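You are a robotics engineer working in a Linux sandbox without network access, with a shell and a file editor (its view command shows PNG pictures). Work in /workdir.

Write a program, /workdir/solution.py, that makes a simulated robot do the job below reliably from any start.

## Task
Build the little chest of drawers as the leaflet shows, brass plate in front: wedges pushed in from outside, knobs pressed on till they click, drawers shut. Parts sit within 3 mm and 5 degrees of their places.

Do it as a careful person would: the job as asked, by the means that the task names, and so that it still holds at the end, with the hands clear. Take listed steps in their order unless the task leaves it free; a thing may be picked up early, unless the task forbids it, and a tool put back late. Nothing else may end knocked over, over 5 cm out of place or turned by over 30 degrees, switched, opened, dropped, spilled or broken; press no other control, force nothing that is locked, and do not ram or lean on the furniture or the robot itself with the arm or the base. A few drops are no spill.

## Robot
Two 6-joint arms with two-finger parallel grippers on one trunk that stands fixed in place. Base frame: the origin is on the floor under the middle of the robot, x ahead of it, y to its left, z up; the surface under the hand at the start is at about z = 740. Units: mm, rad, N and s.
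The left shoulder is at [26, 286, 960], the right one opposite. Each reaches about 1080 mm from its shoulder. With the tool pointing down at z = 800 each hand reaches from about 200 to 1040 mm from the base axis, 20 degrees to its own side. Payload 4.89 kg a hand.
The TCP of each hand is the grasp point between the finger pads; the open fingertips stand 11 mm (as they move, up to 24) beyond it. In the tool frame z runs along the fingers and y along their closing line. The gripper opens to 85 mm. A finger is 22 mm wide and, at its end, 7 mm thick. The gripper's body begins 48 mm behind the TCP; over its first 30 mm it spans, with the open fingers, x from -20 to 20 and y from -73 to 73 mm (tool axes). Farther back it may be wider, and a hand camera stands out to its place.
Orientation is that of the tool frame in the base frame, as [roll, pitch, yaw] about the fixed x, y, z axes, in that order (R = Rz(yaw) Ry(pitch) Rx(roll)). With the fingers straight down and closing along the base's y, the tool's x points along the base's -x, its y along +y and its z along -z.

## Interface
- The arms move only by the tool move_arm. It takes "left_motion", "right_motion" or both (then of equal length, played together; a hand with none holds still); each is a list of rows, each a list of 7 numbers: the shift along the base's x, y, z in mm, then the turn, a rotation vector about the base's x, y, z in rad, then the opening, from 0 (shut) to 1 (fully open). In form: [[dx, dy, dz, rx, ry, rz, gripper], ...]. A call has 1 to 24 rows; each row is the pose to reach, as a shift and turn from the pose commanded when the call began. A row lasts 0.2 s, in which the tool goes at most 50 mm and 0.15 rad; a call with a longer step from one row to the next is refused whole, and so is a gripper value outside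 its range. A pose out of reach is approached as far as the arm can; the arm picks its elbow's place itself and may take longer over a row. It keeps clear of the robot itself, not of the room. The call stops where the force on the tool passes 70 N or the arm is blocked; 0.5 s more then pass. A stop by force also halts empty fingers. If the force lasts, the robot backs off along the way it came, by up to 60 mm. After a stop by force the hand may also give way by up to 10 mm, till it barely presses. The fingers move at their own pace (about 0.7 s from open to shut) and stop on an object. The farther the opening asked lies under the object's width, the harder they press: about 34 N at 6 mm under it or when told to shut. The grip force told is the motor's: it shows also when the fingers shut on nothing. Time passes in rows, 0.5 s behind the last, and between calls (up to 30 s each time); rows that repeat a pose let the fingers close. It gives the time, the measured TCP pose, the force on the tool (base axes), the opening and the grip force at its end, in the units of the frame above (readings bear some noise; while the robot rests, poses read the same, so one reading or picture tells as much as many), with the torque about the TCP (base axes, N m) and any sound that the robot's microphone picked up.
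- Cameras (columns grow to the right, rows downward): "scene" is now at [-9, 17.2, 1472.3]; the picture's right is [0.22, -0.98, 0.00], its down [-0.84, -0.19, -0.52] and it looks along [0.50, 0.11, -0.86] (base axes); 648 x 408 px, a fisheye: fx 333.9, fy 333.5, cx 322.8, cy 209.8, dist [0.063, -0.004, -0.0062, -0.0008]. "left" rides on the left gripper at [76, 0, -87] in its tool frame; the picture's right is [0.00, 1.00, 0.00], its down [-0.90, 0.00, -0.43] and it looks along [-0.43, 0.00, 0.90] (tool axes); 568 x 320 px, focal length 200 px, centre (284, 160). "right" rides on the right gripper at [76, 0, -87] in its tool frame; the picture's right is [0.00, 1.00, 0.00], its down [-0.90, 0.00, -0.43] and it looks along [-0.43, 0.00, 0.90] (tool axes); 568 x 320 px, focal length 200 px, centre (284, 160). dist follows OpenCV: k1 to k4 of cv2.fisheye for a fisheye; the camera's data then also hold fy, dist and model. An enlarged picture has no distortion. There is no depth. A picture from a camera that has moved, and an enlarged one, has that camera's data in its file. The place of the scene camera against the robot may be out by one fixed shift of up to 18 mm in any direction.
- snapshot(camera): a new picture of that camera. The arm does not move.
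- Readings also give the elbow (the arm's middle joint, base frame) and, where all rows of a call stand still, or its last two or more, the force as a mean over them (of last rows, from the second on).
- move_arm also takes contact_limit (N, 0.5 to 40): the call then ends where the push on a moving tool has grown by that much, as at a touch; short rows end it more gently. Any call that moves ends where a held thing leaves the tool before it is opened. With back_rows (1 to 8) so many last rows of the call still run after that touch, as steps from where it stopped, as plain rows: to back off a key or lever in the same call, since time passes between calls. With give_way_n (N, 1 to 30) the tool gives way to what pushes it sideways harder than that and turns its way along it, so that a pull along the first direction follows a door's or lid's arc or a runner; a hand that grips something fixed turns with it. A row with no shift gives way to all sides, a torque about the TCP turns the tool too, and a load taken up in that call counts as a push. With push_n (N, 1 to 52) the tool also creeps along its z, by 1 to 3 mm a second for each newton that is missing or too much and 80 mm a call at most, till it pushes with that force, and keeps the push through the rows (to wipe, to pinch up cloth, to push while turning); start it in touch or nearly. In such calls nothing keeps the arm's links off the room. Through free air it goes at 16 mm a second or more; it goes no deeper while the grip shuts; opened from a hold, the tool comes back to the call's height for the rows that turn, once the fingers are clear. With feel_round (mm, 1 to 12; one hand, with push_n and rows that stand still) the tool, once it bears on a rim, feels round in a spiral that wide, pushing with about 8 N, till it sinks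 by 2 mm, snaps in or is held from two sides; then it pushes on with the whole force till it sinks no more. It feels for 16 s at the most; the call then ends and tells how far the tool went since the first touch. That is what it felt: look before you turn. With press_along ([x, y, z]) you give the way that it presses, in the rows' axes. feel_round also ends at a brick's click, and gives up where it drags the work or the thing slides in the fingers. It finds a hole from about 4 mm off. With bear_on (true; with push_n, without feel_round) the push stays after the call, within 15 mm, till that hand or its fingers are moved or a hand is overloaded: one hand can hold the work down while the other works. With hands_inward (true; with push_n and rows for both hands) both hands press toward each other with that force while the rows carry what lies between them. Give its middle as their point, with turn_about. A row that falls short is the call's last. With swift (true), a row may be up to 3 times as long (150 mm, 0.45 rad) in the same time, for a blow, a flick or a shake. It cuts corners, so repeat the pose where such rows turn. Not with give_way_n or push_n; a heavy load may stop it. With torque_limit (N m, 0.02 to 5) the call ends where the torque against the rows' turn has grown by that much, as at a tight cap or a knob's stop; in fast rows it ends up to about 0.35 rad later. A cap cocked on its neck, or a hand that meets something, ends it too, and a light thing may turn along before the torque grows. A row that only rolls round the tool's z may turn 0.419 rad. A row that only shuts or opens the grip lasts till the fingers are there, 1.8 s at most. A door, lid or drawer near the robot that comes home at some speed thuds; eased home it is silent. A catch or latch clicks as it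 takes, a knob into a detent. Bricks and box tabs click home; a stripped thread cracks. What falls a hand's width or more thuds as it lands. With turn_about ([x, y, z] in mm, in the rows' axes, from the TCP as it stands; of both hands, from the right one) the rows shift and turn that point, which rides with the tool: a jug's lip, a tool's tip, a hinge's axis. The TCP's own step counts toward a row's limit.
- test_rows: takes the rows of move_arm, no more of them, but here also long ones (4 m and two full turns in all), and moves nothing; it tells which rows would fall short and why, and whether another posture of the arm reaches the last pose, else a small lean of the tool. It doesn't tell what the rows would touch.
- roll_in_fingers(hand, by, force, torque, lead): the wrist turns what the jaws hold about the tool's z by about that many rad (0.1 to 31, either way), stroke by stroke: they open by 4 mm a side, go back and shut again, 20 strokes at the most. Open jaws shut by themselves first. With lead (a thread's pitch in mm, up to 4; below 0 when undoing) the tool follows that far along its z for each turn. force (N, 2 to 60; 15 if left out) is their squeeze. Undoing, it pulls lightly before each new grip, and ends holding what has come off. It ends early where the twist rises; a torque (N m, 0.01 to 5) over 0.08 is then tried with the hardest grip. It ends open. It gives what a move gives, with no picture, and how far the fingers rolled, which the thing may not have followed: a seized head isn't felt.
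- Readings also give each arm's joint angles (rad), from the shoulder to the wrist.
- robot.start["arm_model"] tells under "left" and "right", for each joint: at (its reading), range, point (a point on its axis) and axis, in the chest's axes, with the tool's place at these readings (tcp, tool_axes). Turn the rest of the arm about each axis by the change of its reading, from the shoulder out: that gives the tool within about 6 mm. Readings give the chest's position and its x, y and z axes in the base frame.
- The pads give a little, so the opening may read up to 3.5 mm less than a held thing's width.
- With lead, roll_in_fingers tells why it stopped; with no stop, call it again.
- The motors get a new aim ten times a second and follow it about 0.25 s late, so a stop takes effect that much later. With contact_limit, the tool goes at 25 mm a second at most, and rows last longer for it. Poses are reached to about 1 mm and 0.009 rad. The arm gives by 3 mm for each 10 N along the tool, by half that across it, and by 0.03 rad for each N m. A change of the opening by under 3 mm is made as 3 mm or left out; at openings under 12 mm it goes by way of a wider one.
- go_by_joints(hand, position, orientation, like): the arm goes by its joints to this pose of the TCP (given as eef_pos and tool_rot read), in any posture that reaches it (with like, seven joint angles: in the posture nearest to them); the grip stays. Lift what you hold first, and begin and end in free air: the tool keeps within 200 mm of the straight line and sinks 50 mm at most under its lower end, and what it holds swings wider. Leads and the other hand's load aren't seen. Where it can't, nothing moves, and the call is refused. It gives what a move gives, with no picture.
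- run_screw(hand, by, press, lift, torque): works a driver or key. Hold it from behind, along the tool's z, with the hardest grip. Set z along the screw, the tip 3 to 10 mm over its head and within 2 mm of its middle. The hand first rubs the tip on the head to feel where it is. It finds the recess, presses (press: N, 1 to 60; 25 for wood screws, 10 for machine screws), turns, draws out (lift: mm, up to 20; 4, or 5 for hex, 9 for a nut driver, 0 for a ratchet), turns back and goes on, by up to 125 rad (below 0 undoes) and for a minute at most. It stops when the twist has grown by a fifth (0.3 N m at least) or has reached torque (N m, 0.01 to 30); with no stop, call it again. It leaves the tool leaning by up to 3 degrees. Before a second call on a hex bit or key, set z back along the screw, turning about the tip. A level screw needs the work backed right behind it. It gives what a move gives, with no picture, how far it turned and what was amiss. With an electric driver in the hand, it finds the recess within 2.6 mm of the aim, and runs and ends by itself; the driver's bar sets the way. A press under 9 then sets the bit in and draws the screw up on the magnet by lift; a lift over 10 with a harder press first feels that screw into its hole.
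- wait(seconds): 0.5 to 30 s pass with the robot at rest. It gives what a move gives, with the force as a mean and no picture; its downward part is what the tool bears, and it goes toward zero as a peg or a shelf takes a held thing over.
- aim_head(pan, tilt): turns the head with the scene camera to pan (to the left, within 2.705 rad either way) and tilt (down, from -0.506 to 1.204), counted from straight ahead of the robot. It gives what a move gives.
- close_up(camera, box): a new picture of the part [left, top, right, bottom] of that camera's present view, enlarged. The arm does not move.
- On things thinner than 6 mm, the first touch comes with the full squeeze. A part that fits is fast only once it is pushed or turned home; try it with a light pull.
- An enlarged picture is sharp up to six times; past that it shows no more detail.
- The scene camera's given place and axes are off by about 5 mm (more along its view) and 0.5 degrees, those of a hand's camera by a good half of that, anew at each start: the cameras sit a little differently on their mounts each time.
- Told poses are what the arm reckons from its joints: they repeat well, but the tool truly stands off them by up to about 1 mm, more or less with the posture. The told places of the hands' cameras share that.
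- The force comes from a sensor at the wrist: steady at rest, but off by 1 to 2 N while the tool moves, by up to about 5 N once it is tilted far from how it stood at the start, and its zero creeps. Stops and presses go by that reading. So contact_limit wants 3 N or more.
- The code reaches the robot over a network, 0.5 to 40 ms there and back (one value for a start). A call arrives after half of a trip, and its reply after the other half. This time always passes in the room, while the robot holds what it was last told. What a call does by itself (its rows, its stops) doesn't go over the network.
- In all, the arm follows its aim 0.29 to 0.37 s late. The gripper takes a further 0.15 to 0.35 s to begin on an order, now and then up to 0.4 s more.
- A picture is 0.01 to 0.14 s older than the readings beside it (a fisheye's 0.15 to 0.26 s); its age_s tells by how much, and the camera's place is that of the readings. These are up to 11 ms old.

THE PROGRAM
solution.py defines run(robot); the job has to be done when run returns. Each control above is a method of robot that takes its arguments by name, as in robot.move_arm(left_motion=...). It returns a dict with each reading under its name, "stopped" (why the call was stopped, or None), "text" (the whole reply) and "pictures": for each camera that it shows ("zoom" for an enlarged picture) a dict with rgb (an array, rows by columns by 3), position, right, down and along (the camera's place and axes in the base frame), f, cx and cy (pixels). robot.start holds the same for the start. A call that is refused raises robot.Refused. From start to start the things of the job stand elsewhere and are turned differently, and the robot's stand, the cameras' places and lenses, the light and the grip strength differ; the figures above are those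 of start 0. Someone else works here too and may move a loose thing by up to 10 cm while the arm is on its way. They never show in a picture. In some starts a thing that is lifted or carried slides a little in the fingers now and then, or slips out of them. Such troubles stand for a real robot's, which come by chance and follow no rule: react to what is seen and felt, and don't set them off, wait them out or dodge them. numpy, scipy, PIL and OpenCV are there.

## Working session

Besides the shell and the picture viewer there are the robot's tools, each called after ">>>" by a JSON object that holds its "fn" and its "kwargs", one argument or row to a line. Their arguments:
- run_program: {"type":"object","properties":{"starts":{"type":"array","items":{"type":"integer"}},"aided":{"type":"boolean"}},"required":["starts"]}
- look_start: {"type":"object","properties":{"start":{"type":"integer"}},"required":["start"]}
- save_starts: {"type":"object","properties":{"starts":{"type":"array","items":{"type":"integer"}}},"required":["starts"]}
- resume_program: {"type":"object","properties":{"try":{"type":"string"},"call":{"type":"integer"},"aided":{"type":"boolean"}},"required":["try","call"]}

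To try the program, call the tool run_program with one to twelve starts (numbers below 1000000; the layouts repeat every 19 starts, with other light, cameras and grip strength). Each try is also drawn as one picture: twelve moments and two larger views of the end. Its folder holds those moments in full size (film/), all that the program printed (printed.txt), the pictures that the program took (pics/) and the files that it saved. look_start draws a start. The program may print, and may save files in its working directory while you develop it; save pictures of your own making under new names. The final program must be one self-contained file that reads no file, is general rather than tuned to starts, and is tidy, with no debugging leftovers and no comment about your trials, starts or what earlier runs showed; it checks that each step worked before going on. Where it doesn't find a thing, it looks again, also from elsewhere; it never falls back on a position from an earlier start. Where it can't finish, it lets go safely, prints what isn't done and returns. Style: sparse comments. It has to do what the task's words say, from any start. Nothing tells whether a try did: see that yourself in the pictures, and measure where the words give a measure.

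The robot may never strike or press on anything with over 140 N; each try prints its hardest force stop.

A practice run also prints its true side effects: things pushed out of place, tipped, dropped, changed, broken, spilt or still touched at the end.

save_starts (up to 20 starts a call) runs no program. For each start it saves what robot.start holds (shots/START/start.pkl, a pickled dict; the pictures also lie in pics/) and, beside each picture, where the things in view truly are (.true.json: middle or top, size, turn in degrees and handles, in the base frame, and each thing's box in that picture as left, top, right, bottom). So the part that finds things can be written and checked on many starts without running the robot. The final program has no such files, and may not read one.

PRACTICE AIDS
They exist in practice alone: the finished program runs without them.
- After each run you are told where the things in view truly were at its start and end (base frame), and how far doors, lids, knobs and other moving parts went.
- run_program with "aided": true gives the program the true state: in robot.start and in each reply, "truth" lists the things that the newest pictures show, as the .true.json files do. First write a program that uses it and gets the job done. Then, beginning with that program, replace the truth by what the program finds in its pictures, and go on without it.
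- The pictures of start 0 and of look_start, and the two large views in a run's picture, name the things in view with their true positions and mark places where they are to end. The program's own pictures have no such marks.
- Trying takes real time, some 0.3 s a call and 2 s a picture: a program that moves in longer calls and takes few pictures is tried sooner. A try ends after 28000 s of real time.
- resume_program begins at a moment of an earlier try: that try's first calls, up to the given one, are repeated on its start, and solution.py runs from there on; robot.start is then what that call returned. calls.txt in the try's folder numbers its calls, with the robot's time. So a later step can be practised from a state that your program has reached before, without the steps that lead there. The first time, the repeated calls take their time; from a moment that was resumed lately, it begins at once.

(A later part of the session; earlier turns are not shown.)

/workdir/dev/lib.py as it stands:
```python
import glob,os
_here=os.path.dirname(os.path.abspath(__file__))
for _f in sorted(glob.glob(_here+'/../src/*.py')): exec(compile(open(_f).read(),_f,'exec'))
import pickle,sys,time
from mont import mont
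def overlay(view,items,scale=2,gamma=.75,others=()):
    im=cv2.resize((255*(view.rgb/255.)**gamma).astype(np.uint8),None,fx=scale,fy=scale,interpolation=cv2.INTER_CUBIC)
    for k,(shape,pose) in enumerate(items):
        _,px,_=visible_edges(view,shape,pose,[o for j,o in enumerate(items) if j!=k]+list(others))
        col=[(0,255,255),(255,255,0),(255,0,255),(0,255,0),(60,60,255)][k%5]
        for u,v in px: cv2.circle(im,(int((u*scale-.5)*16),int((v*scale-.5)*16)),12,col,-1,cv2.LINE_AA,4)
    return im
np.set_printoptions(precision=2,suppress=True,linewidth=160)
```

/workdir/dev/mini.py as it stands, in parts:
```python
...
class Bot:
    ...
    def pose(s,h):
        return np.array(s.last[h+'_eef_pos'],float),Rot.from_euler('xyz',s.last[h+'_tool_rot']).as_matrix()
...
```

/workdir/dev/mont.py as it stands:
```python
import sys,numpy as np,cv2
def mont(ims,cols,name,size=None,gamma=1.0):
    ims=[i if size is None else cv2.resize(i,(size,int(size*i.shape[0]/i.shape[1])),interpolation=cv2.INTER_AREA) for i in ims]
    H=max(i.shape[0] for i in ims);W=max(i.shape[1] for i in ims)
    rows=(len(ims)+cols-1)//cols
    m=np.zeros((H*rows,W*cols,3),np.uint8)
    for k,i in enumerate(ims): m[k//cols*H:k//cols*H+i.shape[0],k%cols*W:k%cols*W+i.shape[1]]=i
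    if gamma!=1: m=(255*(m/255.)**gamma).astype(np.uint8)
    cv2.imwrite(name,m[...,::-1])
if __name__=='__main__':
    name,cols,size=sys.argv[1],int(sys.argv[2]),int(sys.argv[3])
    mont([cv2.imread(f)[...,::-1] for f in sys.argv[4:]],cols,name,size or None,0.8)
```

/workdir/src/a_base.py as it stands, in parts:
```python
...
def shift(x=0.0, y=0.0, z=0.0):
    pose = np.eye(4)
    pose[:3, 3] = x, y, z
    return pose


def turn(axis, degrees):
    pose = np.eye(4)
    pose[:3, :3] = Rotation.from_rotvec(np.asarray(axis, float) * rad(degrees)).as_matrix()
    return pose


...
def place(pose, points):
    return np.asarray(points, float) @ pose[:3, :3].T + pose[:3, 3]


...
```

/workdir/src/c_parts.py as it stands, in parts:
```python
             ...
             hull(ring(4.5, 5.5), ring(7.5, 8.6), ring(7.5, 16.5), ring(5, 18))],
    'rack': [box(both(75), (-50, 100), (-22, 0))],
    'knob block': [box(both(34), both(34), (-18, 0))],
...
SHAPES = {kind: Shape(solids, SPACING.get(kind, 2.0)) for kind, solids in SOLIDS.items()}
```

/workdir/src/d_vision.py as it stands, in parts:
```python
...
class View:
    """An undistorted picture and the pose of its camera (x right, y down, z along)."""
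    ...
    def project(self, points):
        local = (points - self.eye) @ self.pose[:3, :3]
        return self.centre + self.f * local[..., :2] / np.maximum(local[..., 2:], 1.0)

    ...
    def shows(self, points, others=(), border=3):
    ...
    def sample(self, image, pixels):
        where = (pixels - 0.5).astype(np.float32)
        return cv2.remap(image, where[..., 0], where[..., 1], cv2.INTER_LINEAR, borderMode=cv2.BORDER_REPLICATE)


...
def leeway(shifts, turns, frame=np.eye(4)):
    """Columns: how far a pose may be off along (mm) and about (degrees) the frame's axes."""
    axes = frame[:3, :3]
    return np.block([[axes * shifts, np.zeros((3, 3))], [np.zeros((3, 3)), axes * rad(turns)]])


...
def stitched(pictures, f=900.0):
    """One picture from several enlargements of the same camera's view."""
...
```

View /workdir/pics/m1.png

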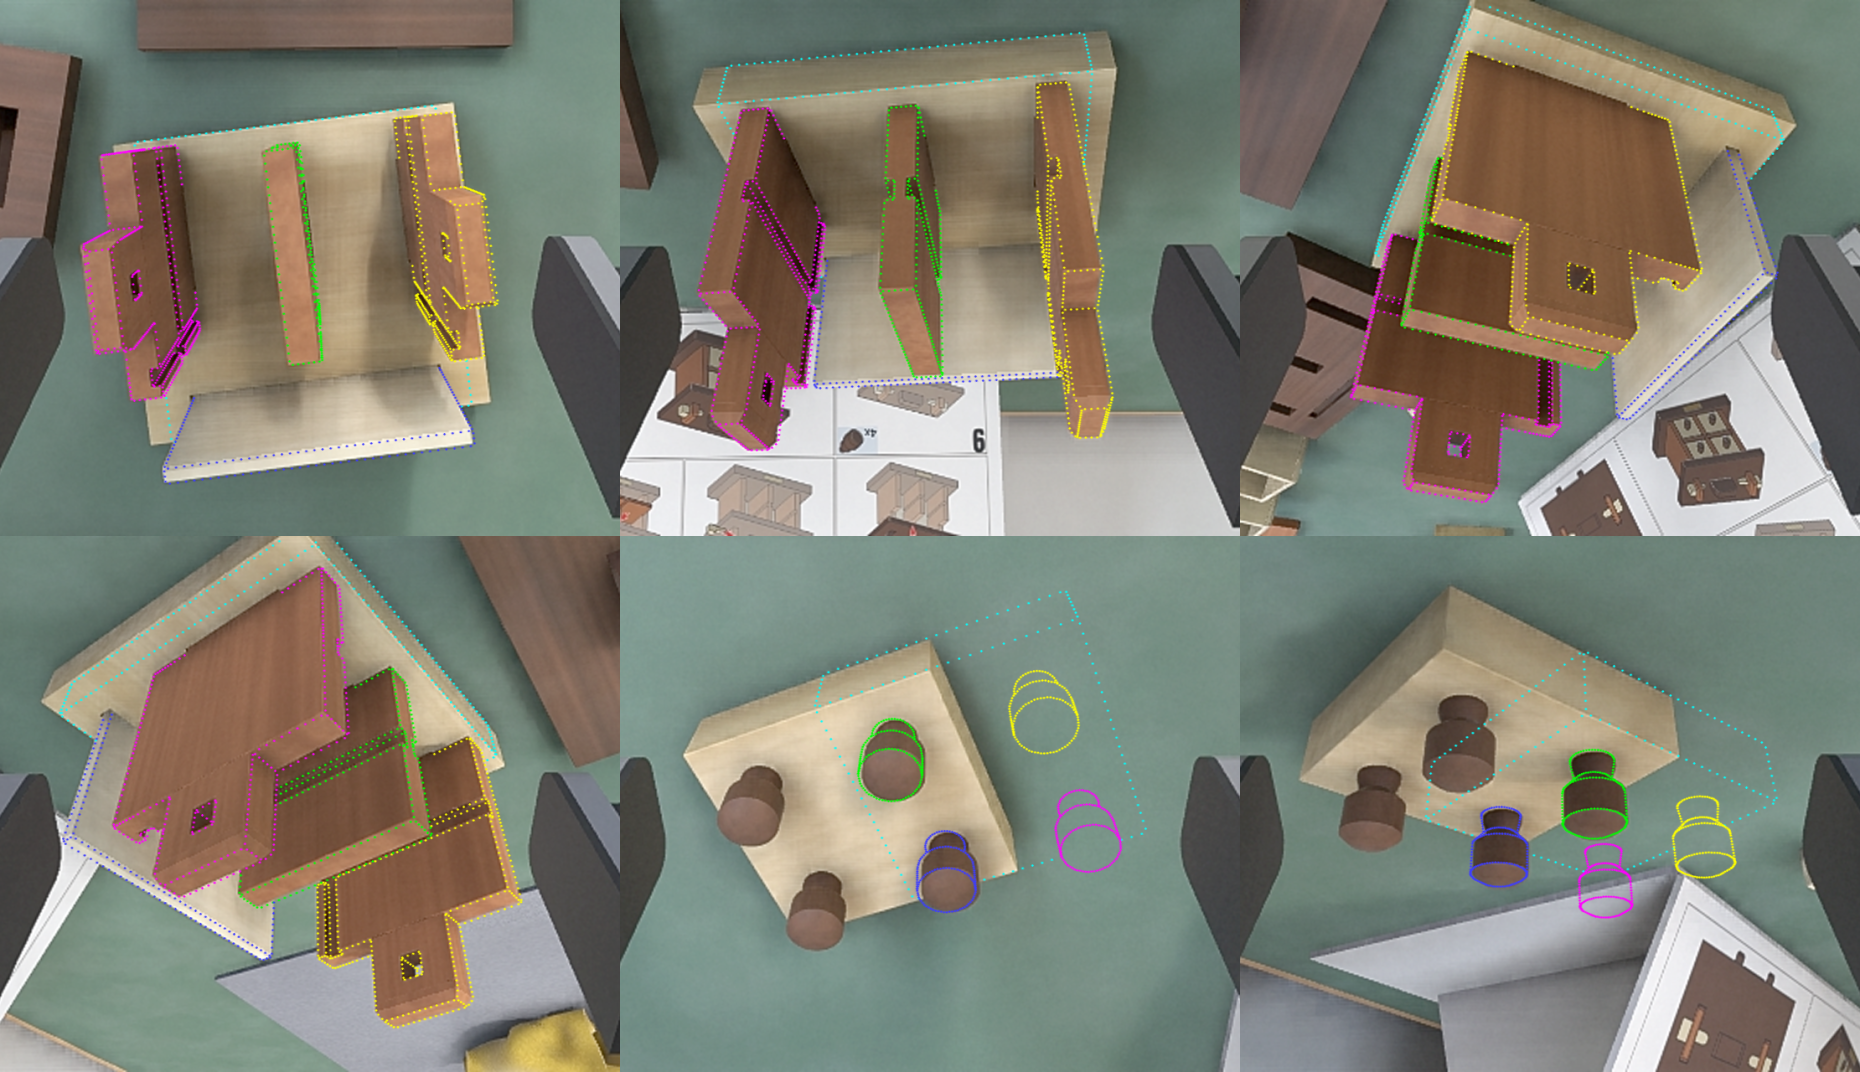

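```bash
cd /workdir; sed -i "s/'rack': \[box(both(75)/'rack': [box(both(85)/" src/c_parts.py; grep -oh '{"name": "[a-z ]*leaflet[^}]*}' shots/10/pics/*.true.json | head -1
cat > dev/truth.py <<'E'
from lib import *
NAMES={'chest plinth':('plinth',9),'left chest side':('left side',-50),'right chest side':('right side',-50),'chest partition':('partition',-33.5),'chest backboard':('back',-38.5),'chest shelf':('shelf',-4),'chest cover board':('cover',-17),'tusk wedge':('wedge',-7),'small drawer':('drawer',-18),'drawer knob':('knob',-5)}
def truth_items(tr):
    out=[]
    for t in tr:
        if t['name'] in NAMES:
            k,dz=NAMES[t['name']]; T=shift(*t['centre'])@turn(Z,t['yaw'])
            if k=='knob' and t['tilt']>45: T=T@turn(X,90)
            out.append((k,T@shift(z=dz)))
    return out
E
cat > dev/t6.py <<'E'
from truth import *
def stats(v,items,tag):
    t=np.log(cv2.GaussianBlur(v.rgb.astype(np.float32),(0,0),1)+6)
    F=np.dstack([t[...,0]-t[...,1],t[...,2]-t[...,1],t[...,1]])
    g=(F[...,0]<-.15)&(F[...,1]<.03)
    ref=np.median(F[g],0); out=f'{tag} green {ref}'
    for k in ('plinth','shelf','left side','drawer','rack'):
        P=[]
        for kk,T in items:
            if kk==k:
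                p=place(T,SHAPES[k].skin); p=p[v.shows(p,[(SHAPES[a],b) for a,b in items])]
                if len(p): P.append(v.sample(F,v.project(p)[None])[0])
        if P: q=np.percentile(np.vstack(P)-ref,[15,50,85],axis=0); out+=f' | {k[:5]} '+' '.join('%.2f/%.2f/%.2f'%tuple(q[:,i]) for i in range(3))
    print(out)
for s in range(10):
    d=pickle.load(open(f'runs/006_start{s}/survey.pkl','rb'))
    v=View(stitched(d['pics'][1:])); it=truth_items(d['truth']); D=dict(it); it.append(('rack',D['partition']@shift(z=-1)))
    f=Fit([v],SHAPES['plinth'],D['plinth'],leeway([30,30,0],[0,0,2]))
    dd=f.pose[:3,3]-D['plinth'][:3,3]; v.pose=shift(*-dd)@v.pose
    stats(v,it,f'{s} {dd[:2]} {f.match:.2f}')
    if s<6:
        st=pickle.load(open(f'shots/{s}/start.pkl','rb'))
        for h in('left','right'): stats(View(st['pictures'][h]),it,'      '+h)
E
python3 dev/t6.py
```

```text
{"name": "chest leaflet", "centre": [909.0, -157.0, 873.0], "size": [420.0, 193.0, 265.0], "yaw": -132.0, "tilt": 0, "foot_top_z": [740.0, 1005.0], "box": [0, 177, 248, 320]}
0 [ 0.16 -2.98] 0.81 green [-0.18 -0.13  4.37] | plint 0.44/0.50/0.53 -0.13/-0.07/-0.03 -0.80/-0.43/-0.35 | shelf 0.54/0.63/0.65 -0.21/-0.17/-0.12 -0.12/-0.01/0.04 | left  0.62/0.66/0.69 -0.30/-0.24/-0.19 -0.84/-0.54/-0.29 | drawe 0.27/0.30/0.34 -0.12/-0.08/-0.02 -0.07/0.25/0.58 | rack 0.30/0.35/0.40 -0.22/-0.16/-0.10 -0.38/-0.14/0.15
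      left green [-0.23 -0.09  4.46] | plint 0.43/0.48/0.51 -0.05/-0.03/-0.00 -0.92/-0.46/-0.38 | shelf 0.40/0.61/0.63 -0.17/-0.15/-0.07 -0.28/0.04/0.09 | left  0.64/0.67/0.68 -0.26/-0.23/-0.21 -0.82/-0.53/-0.20 | drawe 0.27/0.29/0.33 -0.17/-0.12/-0.03 -0.51/-0.13/0.39 | rack 0.31/0.37/0.41 -0.22/-0.17/-0.11 -0.36/-0.01/0.17
      right green [-0.22 -0.09  4.32] | plint 0.01/0.22/0.47 -0.07/-0.03/-0.01 -0.97/-0.82/-0.53 | shelf 0.39/0.62/0.64 -0.20/-0.18/-0.06 -0.17/0.06/0.11 | drawe 0.02/0.13/0.26 -0.08/-0.05/-0.00 -0.71/-0.28/-0.08
1 [-11.76  -1.58] 0.75 green [-0.22 -0.14  4.6 ] | plint 0.43/0.50/0.53 -0.12/-0.08/-0.05 -0.97/-0.38/-0.30 | shelf 0.52/0.64/0.66 -0.25/-0.22/-0.15 -0.28/-0.09/0.07 | left  0.50/0.68/0.71 -0.31/-0.27/-0.18 -0.63/-0.47/-0.05 | drawe 0.25/0.27/0.30 -0.07/-0.02/0.03 -0.14/0.15/0.49 | rack 0.31/0.35/0.37 -0.20/-0.16/-0.11 -0.08/0.17/0.33
      left green [-0.24 -0.12  4.69] | plint 0.40/0.47/0.51 -0.10/-0.06/-0.03 -0.62/-0.39/-0.32 | left  0.51/0.65/0.68 -0.30/-0.25/-0.17 -0.81/-0.47/-0.13 | drawe 0.27/0.28/0.32 -0.13/-0.09/-0.02 -0.20/0.06/0.46 | rack 0.19/0.32/0.37 -0.19/-0.13/0.10 -0.26/0.05/0.24
      right green [-0.25 -0.1   4.35] | plint 0.36/0.46/0.50 -0.10/-0.06/-0.02 -0.93/-0.28/-0.16 | shelf 0.47/0.62/0.64 -0.21/-0.19/-0.15 -0.67/-0.05/0.02 | left  0.52/0.69/0.73 -0.35/-0.28/-0.20 -0.72/-0.44/-0.30 | drawe 0.22/0.28/0.30 -0.11/-0.03/0.01 -0.29/-0.04/0.29 | rack 0.22/0.33/0.37 -0.20/-0.16/-0.09 -0.23/-0.01/0.25
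2 [ 6.83 -3.15] 0.75 green [-0.18 -0.17  4.44] | plint 0.44/0.50/0.53 -0.12/-0.08/-0.04 -0.88/-0.40/-0.31 | shelf 0.50/0.65/0.66 -0.23/-0.21/-0.12 -0.21/0.01/0.06 | left  0.41/0.66/0.70 -0.28/-0.23/-0.01 -0.52/-0.36/0.04 | drawe 0.23/0.27/0.30 -0.06/-0.00/0.05 -0.09/0.18/0.58 | rack 0.28/0.34/0.39 -0.20/-0.16/-0.11 0.00/0.16/0.32
      left green [-0.18 -0.16  4.65] | plint 0.42/0.48/0.52 -0.11/-0.07/-0.04 -0.78/-0.47/-0.37 | left  0.38/0.68/0.73 -0.38/-0.29/0.01 -1.07/-0.63/-0.18 | drawe 0.18/0.28/0.33 -0.14/-0.10/-0.02 -0.40/-0.09/0.33 | rack 0.27/0.34/0.37 -0.24/-0.17/-0.09 -0.02/0.18/0.32
      right green [-0.19 -0.13  4.24] | plint 0.36/0.48/0.51 -0.13/-0.09/-0.06 -0.79/-0.48/-0.36 | shelf 0.43/0.62/0.64 -0.22/-0.19/-0.10 -0.14/-0.00/0.05 | left  0.18/0.20/0.26 0.15/0.20/0.23 -1.89/-1.17/-1.11 | drawe 0.21/0.27/0.29 -0.07/-0.02/0.02 -0.21/0.05/0.42 | rack 0.20/0.30/0.38 -0.20/-0.10/0.21 -1.22/-0.07/0.22
3 [-3.39  1.21] 0.63 green [-0.2  -0.15  4.37] | plint 0.46/0.51/0.53 -0.12/-0.08/-0.05 -0.89/-0.39/-0.31 | shelf 0.27/0.65/0.67 -0.24/-0.22/-0.02 -0.33/-0.03/0.08 | left  0.53/0.72/0.76 -0.33/-0.29/-0.14 -0.77/-0.58/-0.04 | drawe 0.24/0.28/0.30 -0.05/-0.01/0.05 -0.23/0.05/0.47 | rack 0.31/0.35/0.38 -0.20/-0.16/-0.11 -0.18/0.12/0.32
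      left green [-0.18 -0.14  4.22] | plint 0.13/0.51/0.55 -0.12/-0.08/-0.02 -0.56/-0.39/-0.27 | shelf 0.03/0.23/0.69 -0.39/-0.04/0.03 -1.08/-0.62/-0.12 | left  0.57/0.75/0.78 -0.36/-0.31/-0.27 -1.01/-0.69/-0.17 | drawe 0.25/0.29/0.33 -0.13/-0.09/-0.01 -0.20/0.04/0.42 | rack 0.19/0.35/0.43 -0.22/-0.16/-0.05 -0.28/0.06/0.32
      right green [-0.19 -0.12  4.36] | plint 0.28/0.45/0.48 -0.10/-0.07/-0.04 -0.60/-0.31/-0.18 | shelf 0.33/0.62/0.63 -0.22/-0.19/-0.05 -0.13/-0.03/0.03 | left  0.20/0.29/0.65 -0.23/0.04/0.18 -1.04/-0.43/0.17 | drawe 0.22/0.26/0.29 -0.05/-0.02/0.02 -0.23/0.07/0.52 | rack 0.19/0.29/0.39 -0.19/-0.12/-0.07 -0.46/-0.01/0.19
4 [-6.71 -4.38] 0.60 green [-0.22 -0.13  4.33] | plint 0.45/0.51/0.54 -0.13/-0.09/-0.05 -0.95/-0.42/-0.33 | shelf 0.41/0.65/0.67 -0.27/-0.24/-0.11 -0.35/-0.10/0.09 | left  0.08/0.69/0.72 -0.30/-0.26/-0.06 -0.53/-0.38/0.07 | drawe 0.16/0.27/0.30 -0.06/-0.01/0.05 -0.14/0.12/0.46 | rack 0.12/0.33/0.40 -0.21/-0.14/-0.06 -0.18/0.06/0.34
      left green [-0.23 -0.09  4.54] | plint 0.20/0.47/0.51 -0.11/-0.07/0.16 -0.74/-0.44/-0.30 | shelf 0.43/0.63/0.65 -0.25/-0.21/-0.10 -0.14/-0.07/0.08 | left  0.58/0.69/0.72 -0.32/-0.28/-0.23 -0.66/-0.42/-0.17 | drawe 0.26/0.28/0.32 -0.13/-0.06/-0.02 -0.05/0.30/0.56 | rack 0.28/0.34/0.38 -0.20/-0.18/-0.08 -0.01/0.27/0.37
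      right green [-0.21 -0.06  4.39] | plint 0.44/0.48/0.52 -0.12/-0.08/-0.05 -0.96/-0.39/-0.29 | shelf 0.34/0.62/0.64 -0.24/-0.21/-0.07 -0.21/-0.09/-0.02 | left  0.38/0.69/0.75 -0.37/-0.27/-0.13 -0.80/-0.46/-0.11 | drawe 0.20/0.27/0.30 -0.11/-0.03/0.03 -0.31/-0.03/0.37 | rack 0.18/0.32/0.36 -0.20/-0.14/-0.06 -0.39/-0.03/0.33
5 [ -4.68 -18.6 ] 0.79 green [-0.29 -0.03  4.23] | plint 0.48/0.52/0.55 -0.12/-0.08/-0.05 -0.80/-0.39/-0.32 | shelf 0.42/0.65/0.67 -0.24/-0.22/-0.10 -0.17/-0.05/0.08 | left  0.45/0.72/0.75 -0.32/-0.29/-0.15 -0.66/-0.46/-0.08 | drawe 0.24/0.28/0.31 -0.05/-0.03/0.01 -0.10/0.17/0.49 | rack 0.24/0.35/0.38 -0.19/-0.15/-0.09 -0.15/0.11/0.31
      left green [-0.21 -0.09  4.53] | plint 0.20/0.45/0.51 -0.11/-0.06/0.08 -0.91/-0.48/-0.28 | shelf 0.51/0.64/0.65 -0.23/-0.21/-0.13 -0.42/-0.08/-0.03 | left  0.20/0.62/0.72 -0.31/-0.20/0.21 -1.14/-0.58/-0.12 | drawe 0.24/0.29/0.33 -0.13/-0.07/-0.03 -0.24/0.04/0.53 | rack 0.31/0.35/0.39 -0.20/-0.16/-0.12 -0.03/0.13/0.28
      right green [-0.25 -0.02  4.31] | plint 0.37/0.48/0.51 -0.10/-0.07/-0.04 -0.73/-0.37/-0.24 | shelf 0.42/0.62/0.63 -0.21/-0.19/-0.10 -0.28/-0.11/-0.09 | left  0.44/0.68/0.71 -0.30/-0.27/-0.03 -0.59/-0.46/-0.14 | drawe 0.24/0.27/0.30 -0.08/-0.04/-0.01 -0.23/0.11/0.54 | rack 0.29/0.34/0.38 -0.20/-0.16/-0.12 -0.16/0.07/0.24
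6 [-11.76   7.85] 0.67 green [-0.2  -0.17  4.29] | plint 0.46/0.51/0.54 -0.15/-0.09/-0.06 -0.81/-0.40/-0.31 | shelf 0.20/0.65/0.67 -0.25/-0.22/-0.02 -0.28/-0.07/-0.01 | left  0.63/0.73/0.76 -0.35/-0.32/-0.25 -0.75/-0.48/-0.23 | drawe 0.23/0.28/0.31 -0.07/-0.02/0.02 -0.13/0.14/0.54 | rack 0.32/0.35/0.39 -0.20/-0.16/-0.10 -0.05/0.16/0.33
7 [ 6.52 -3.64] 0.80 green [-0.17 -0.13  4.27] | plint 0.46/0.51/0.54 -0.14/-0.09/-0.05 -1.05/-0.50/-0.39 | shelf 0.60/0.66/0.68 -0.27/-0.24/-0.18 -0.26/-0.11/-0.07 | left  0.65/0.73/0.76 -0.33/-0.29/-0.24 -0.93/-0.61/-0.12 | drawe 0.25/0.27/0.30 -0.06/-0.01/0.04 -0.21/0.11/0.54 | rack 0.31/0.35/0.42 -0.21/-0.16/-0.09 -0.31/0.10/0.38
8 [-13.05   9.72] 0.53 green [-0.23 -0.13  4.3 ] | plint 0.43/0.50/0.54 -0.12/-0.08/-0.04 -0.86/-0.42/-0.33 | shelf 0.19/0.63/0.65 -0.22/-0.20/-0.01 -0.24/-0.06/0.01 | left  0.37/0.69/0.72 -0.28/-0.24/0.01 -0.62/-0.48/0.09 | drawe 0.06/0.26/0.29 -0.03/0.01/0.06 -0.25/0.07/0.49 | rack 0.31/0.35/0.38 -0.21/-0.16/-0.11 -0.15/0.14/0.37
9 [10.47 11.82] 0.73 green [-0.18 -0.14  4.45] | plint 0.47/0.51/0.54 -0.12/-0.08/-0.05 -0.87/-0.45/-0.37 | shelf 0.57/0.65/0.66 -0.24/-0.21/-0.16 -0.26/-0.15/0.05 | left  0.63/0.68/0.70 -0.28/-0.26/-0.19 -0.43/-0.32/-0.09 | drawe 0.24/0.27/0.30 -0.03/0.00/0.04 -0.12/0.18/0.56 | rack 0.32/0.36/0.39 -0.22/-0.16/-0.10 -0.13/0.07/0.30
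```

```bash
cd /workdir; ls; ls src dev runs; wc -l src/* dev/*.py; cat src/a_base.py src/b_shapes.py src/c_parts.py
```

```text
dev
pics
runs
shots
solution.py
src
start0
dev:
lib.py
mini.py
mont.py
off_left0.pkl
off_right0.pkl
ortho.py
t1.py
t2.py
t3.py
t4.py
t5.py
t6.py
truth.py

runs:
002_start3
003_start3
004_start0
005_start0
006_start0
006_start1
006_start2
006_start3
006_start4
006_start5
006_start6
006_start7
006_start8
006_start9

src:
a_base.py
b_shapes.py
c_parts.py
d_vision.py
   81 src/a_base.py
   96 src/b_shapes.py
   45 src/c_parts.py
  193 src/d_vision.py
   13 dev/lib.py
   43 dev/mini.py
   12 dev/mont.py
   16 dev/ortho.py
   17 dev/t1.py
   39 dev/t2.py
   55 dev/t3.py
    7 dev/t4.py
   15 dev/t5.py
   23 dev/t6.py
   10 dev/truth.py
  665 total
"""Builds the little chest of drawers: plinth, sides, partition, back, cover, wedges, shelves, drawers, knobs."""
import itertools

import cv2
import numpy as np
from scipy.optimize import least_squares
from scipy.spatial import ConvexHull
from scipy.spatial.transform import Rotation

X, Y, Z = np.eye(3)
TABLE = 740.0
rad = np.radians


class Failed(Exception):
    """A step that did not work."""


# ---------------------------------------------------------------- poses (4 x 4, mm)

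def shift(x=0.0, y=0.0, z=0.0):
    pose = np.eye(4)
    pose[:3, 3] = x, y, z
    return pose


def turn(axis, degrees):
    pose = np.eye(4)
    pose[:3, :3] = Rotation.from_rotvec(np.asarray(axis, float) * rad(degrees)).as_matrix()
    return pose


def inv(pose):
    back = np.eye(4)
    back[:3, :3] = pose[:3, :3].T
    back[:3, 3] = -pose[:3, :3].T @ pose[:3, 3]
    return back


def place(pose, points):
    return np.asarray(points, float) @ pose[:3, :3].T + pose[:3, 3]


def moved(pose, step):
    """The pose after a shift and a turn about its own origin, both in base axes."""
    new = pose.copy()
    new[:3, :3] = Rotation.from_rotvec(step[3:]).as_matrix() @ pose[:3, :3]
    new[:3, 3] += step[:3]
    return new


def step_between(a, b):
    return np.r_[b[:3, 3] - a[:3, 3], Rotation.from_matrix(b[:3, :3] @ a[:3, :3].T).as_rotvec()]


def gap_between(a, b):
    """Distance in mm and angle in degrees."""
    step = step_between(a, b)
    return np.linalg.norm(step[:3]), np.degrees(np.linalg.norm(step[3:]))


def raised(pose, height):
    return shift(z=height) @ pose


def heading_of(vector):
    return np.degrees(np.arctan2(vector[1], vector[0]))


def wrapped(degrees, period=360.0):
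    return (degrees + period / 2) % period - period / 2


def unit(vectors):
    return vectors / np.maximum(np.linalg.norm(vectors, axis=-1, keepdims=True), 1e-9)


def pointing(heading=0.0, tilt=0.0):
    """Tool turn: fingers down, leaning by tilt towards the heading, the camera behind them."""
    return turn(Z, heading) @ turn(Y, 180 - tilt)


# ---------------------------------------------------------------- shapes

def box(x, y, z):
    return np.array(list(itertools.product(x, y, z)), float)


def both(half):
    return -half, half


def hull(*corners):
    return np.vstack(corners)


def ring(radius, z, count=16):
    angles = np.arange(count) * 2 * np.pi / count
    return np.c_[radius * np.cos(angles), radius * np.sin(angles), np.full(count, z)]


def cut(size, *holes):
    """A box less some boxes, as a list of boxes."""
    pieces = [np.array(size, float)]
    for hole in np.array(holes, float):
        kept = []
        for piece in pieces:
            if (hole[:, 0] >= piece[:, 1]).any() or (hole[:, 1] <= piece[:, 0]).any():
                kept.append(piece)
                continue
            for axis, end in itertools.product((2, 1, 0), (0, 1)):
                if piece[axis, 0] < hole[axis, end] < piece[axis, 1]:
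                    slab = piece.copy()
                    slab[axis, 1 - end] = piece[axis, end] = hole[axis, end]
                    kept.append(slab)
        pieces = kept
    return [box(*piece) for piece in pieces]


class Shape:
    """A union of convex solids, with points sampled along its edges and over its faces."""

    def __init__(self, solids, spacing=2.0):
        self.solids = solids
        self.corners = np.vstack(solids)
        self.low, self.high = self.corners.min(0), self.corners.max(0)
        self.middle = (self.low + self.high) / 2
        self.radius = np.linalg.norm(self.corners - self.middle, axis=1).max()
        hulls = [ConvexHull(solid) for solid in solids]
        planes = [np.unique(h.equations.round(6), axis=0) for h in hulls]
        most = max(map(len, planes))
        self.planes = np.array([p[np.arange(most) % len(p)] for p in planes])
        self._sample_edges(hulls, spacing)
        self._sample_faces(hulls, 2 * spacing)

    def _sample_edges(self, hulls, spacing):
        found = []
        for h in hulls:
            for face, others in enumerate(h.neighbors):
                for other in others[others > face]:
                    n1, n2 = h.equations[[face, other], :3]
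                    if n1 @ n2 < 0.9999:
                        a, b = h.points[np.intersect1d(h.simplices[face], h.simplices[other])]
                        count = max(1, round(1.4 * (np.linalg.norm(b - a) / spacing) ** 0.8))
                        found += [(a + (b - a) * (i + 0.5) / count, unit(b - a), n1, n2) for i in range(count)]
        points, along, n1, n2 = np.array(found).transpose(1, 0, 2)
        angles = (np.arange(24) + 0.5) * np.pi / 12
        around = np.cos(angles)[:, None, None] * n1 + np.sin(angles)[:, None, None] * np.cross(along, n1)
        filled = np.mean([self.depth(points + 0.05 * side + 0.01 * along) > -1e-4 for side in around], axis=0)
        keep = np.flatnonzero((np.abs(filled - 0.5) > 0.02) & (filled < 0.98))
        keep = keep[np.unique(points[keep].round(1), axis=0, return_index=True)[1]]
        self.points, self.along, self.n1, self.n2 = points[keep], along[keep], n1[keep], n2[keep]
        self.soft = np.abs(filled[keep] - 0.5) < 0.1

    def _sample_faces(self, hulls, spacing):
        triangles = np.vstack([h.points[h.simplices] for h in hulls])
        normals = np.vstack([h.equations[:, :3] for h in hulls])
        areas = np.linalg.norm(np.cross(*(triangles[:, 1:] - triangles[:, :1]).transpose(1, 0, 2)), axis=1) / 2
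        random = np.random.default_rng(0)
        chosen = random.choice(len(areas), int(areas.sum() / spacing ** 2) + 20, p=areas / areas.sum())
        points = np.einsum('nk,nkd->nd', random.dirichlet(np.ones(3), len(chosen)), triangles[chosen])
        self.skin = points[self.depth(points + 0.1 * normals[chosen]) < 0]

    def depth(self, points):
        """How far inside the points lie; below zero they are at least that far outside."""
        return -(self.planes[..., :3] @ points.T + self.planes[..., 3:]).max(1).min(0)

    def hides(self, points, eye, margin=-0.005):
        """Which of the points the shape, grown by the margin, hides from the eye."""
        start = self.planes[..., :3] @ points.T + self.planes[..., 3:] - margin
        rate = self.planes[..., :3] @ (eye - points).T
        rate[np.abs(rate) < 1e-9] = 1e-9
        crossing = -start / rate
        enter = np.where(rate < 0, crossing, 0).max(1)
        leave = np.where(rate > 0, crossing, 1).min(1)
        return (np.maximum(enter, 0) < np.minimum(leave, 1)).any(0)


# ---------------------------------------------------------------- the parts
# Axes as in the finished chest: x to the right, y to the back, z up, from the middle of the plinth's top.

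HEIGHT = 81.2
SHELF_LEVEL = 36.45
FRONT = -46.0
SHELF_GROOVE = (both(50), (SHELF_LEVEL, 45.15))
BACK_GROOVE = (35.0, 41.7)


def tenon(half):
    return hull(box(both(6), both(half), (-12.8, 0)), box(both(4.8), both(half - 1.2), (-14,)))


def side_solids(inward):
    groove = sorted((2.5 * inward, 7 * inward))
    return (cut((both(6), both(46), (0, HEIGHT)), (groove, *SHELF_GROOVE), (groove, BACK_GROOVE, (-1, 90)))
            + cut((both(6), both(18), (HEIGHT, 111)), (both(7), both(4.3), (93.2, 102.1)))
            + [hull(box(both(6), both(18), (111,)), box(both(4), both(16), (114,))), tenon(25)])


SOLIDS = {
    'plinth': cut((both(92), both(56), (-18, 0)), ((-70.3, -57.7), both(25.3), (-15, 1)), ((57.7, 70.3), both(25.3), (-15, 1)),
                  (both(6.3), (-26.3, 14.3), (-15, 1)), (both(62), BACK_GROOVE, (-4, 1))),
    'left side': side_solids(1),
    'right side': side_solids(-1),
    'partition': cut((both(6), both(40), (0, HEIGHT)), ((2.5, 7), *SHELF_GROOVE), ((-7, -2.5), *SHELF_GROOVE)) + [tenon(20)],
    'back': [hull(box(both(61), both(3), (-2.8, 81)), box(both(59.8), both(1.8), (-4,)))],
    'cover': cut((both(96), both(56), (0, 12)), ((-70.4, -57.6), both(18.4), (-1, 13)), ((57.6, 70.4), both(18.4), (-1, 13)))
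    + [hull(box(both(26), both(8), (12, 29.4)), box(both(20), both(8), (34,)))],
    'wedge': [hull(box((-22, -8), both(6.4), (0.6, 13.4)), box((-21.4, -8.6), both(7), (0.6, 13.4)), box((-21.4, -8.6), both(6.4), (0, 14))),
              hull(box((-8.3,), both(4), (0, 9.45)), box((17.8,), both(4), (0, 7.55)), box((22,), both(2.6), (1, 6)))],
    'shelf': [hull(box(both(29.15), both(38.7), (0, 8)), box(both(27.9), both(40), (1.25, 6.75)))],
    'drawer': cut((both(25.45), (-40, 38), (0, 35.9)), (both(21.5), (-28, 35.2), (4.2, 40)))
    + [hull(box(both(25.45), (38,), (0, 35.9)), box(both(24.4), (40,), (1, 34.9)))],
    'knob': [hull(ring(2, -8), ring(3, -6), ring(3, 0)), hull(ring(5.5, 0), ring(4.5, 5.5)),
             hull(ring(4.5, 5.5), ring(7.5, 8.6), ring(7.5, 16.5), ring(5, 18))],
    'rack': [box(both(85), (-50, 100), (-22, 0))],
    'knob block': [box(both(34), both(34), (-18, 0))],
    'leaflet': [hull(box(both(180), (0,), (0,)), box(both(180), (97,), (266,)), box(both(180), (120,), (0,)))],
}
SPACING = {'wedge': 0.8, 'knob': 0.7, 'drawer': 1.5, 'leaflet': 6.0}
SHAPES = {kind: Shape(solids, SPACING.get(kind, 2.0)) for kind, solids in SOLIDS.items()}
```

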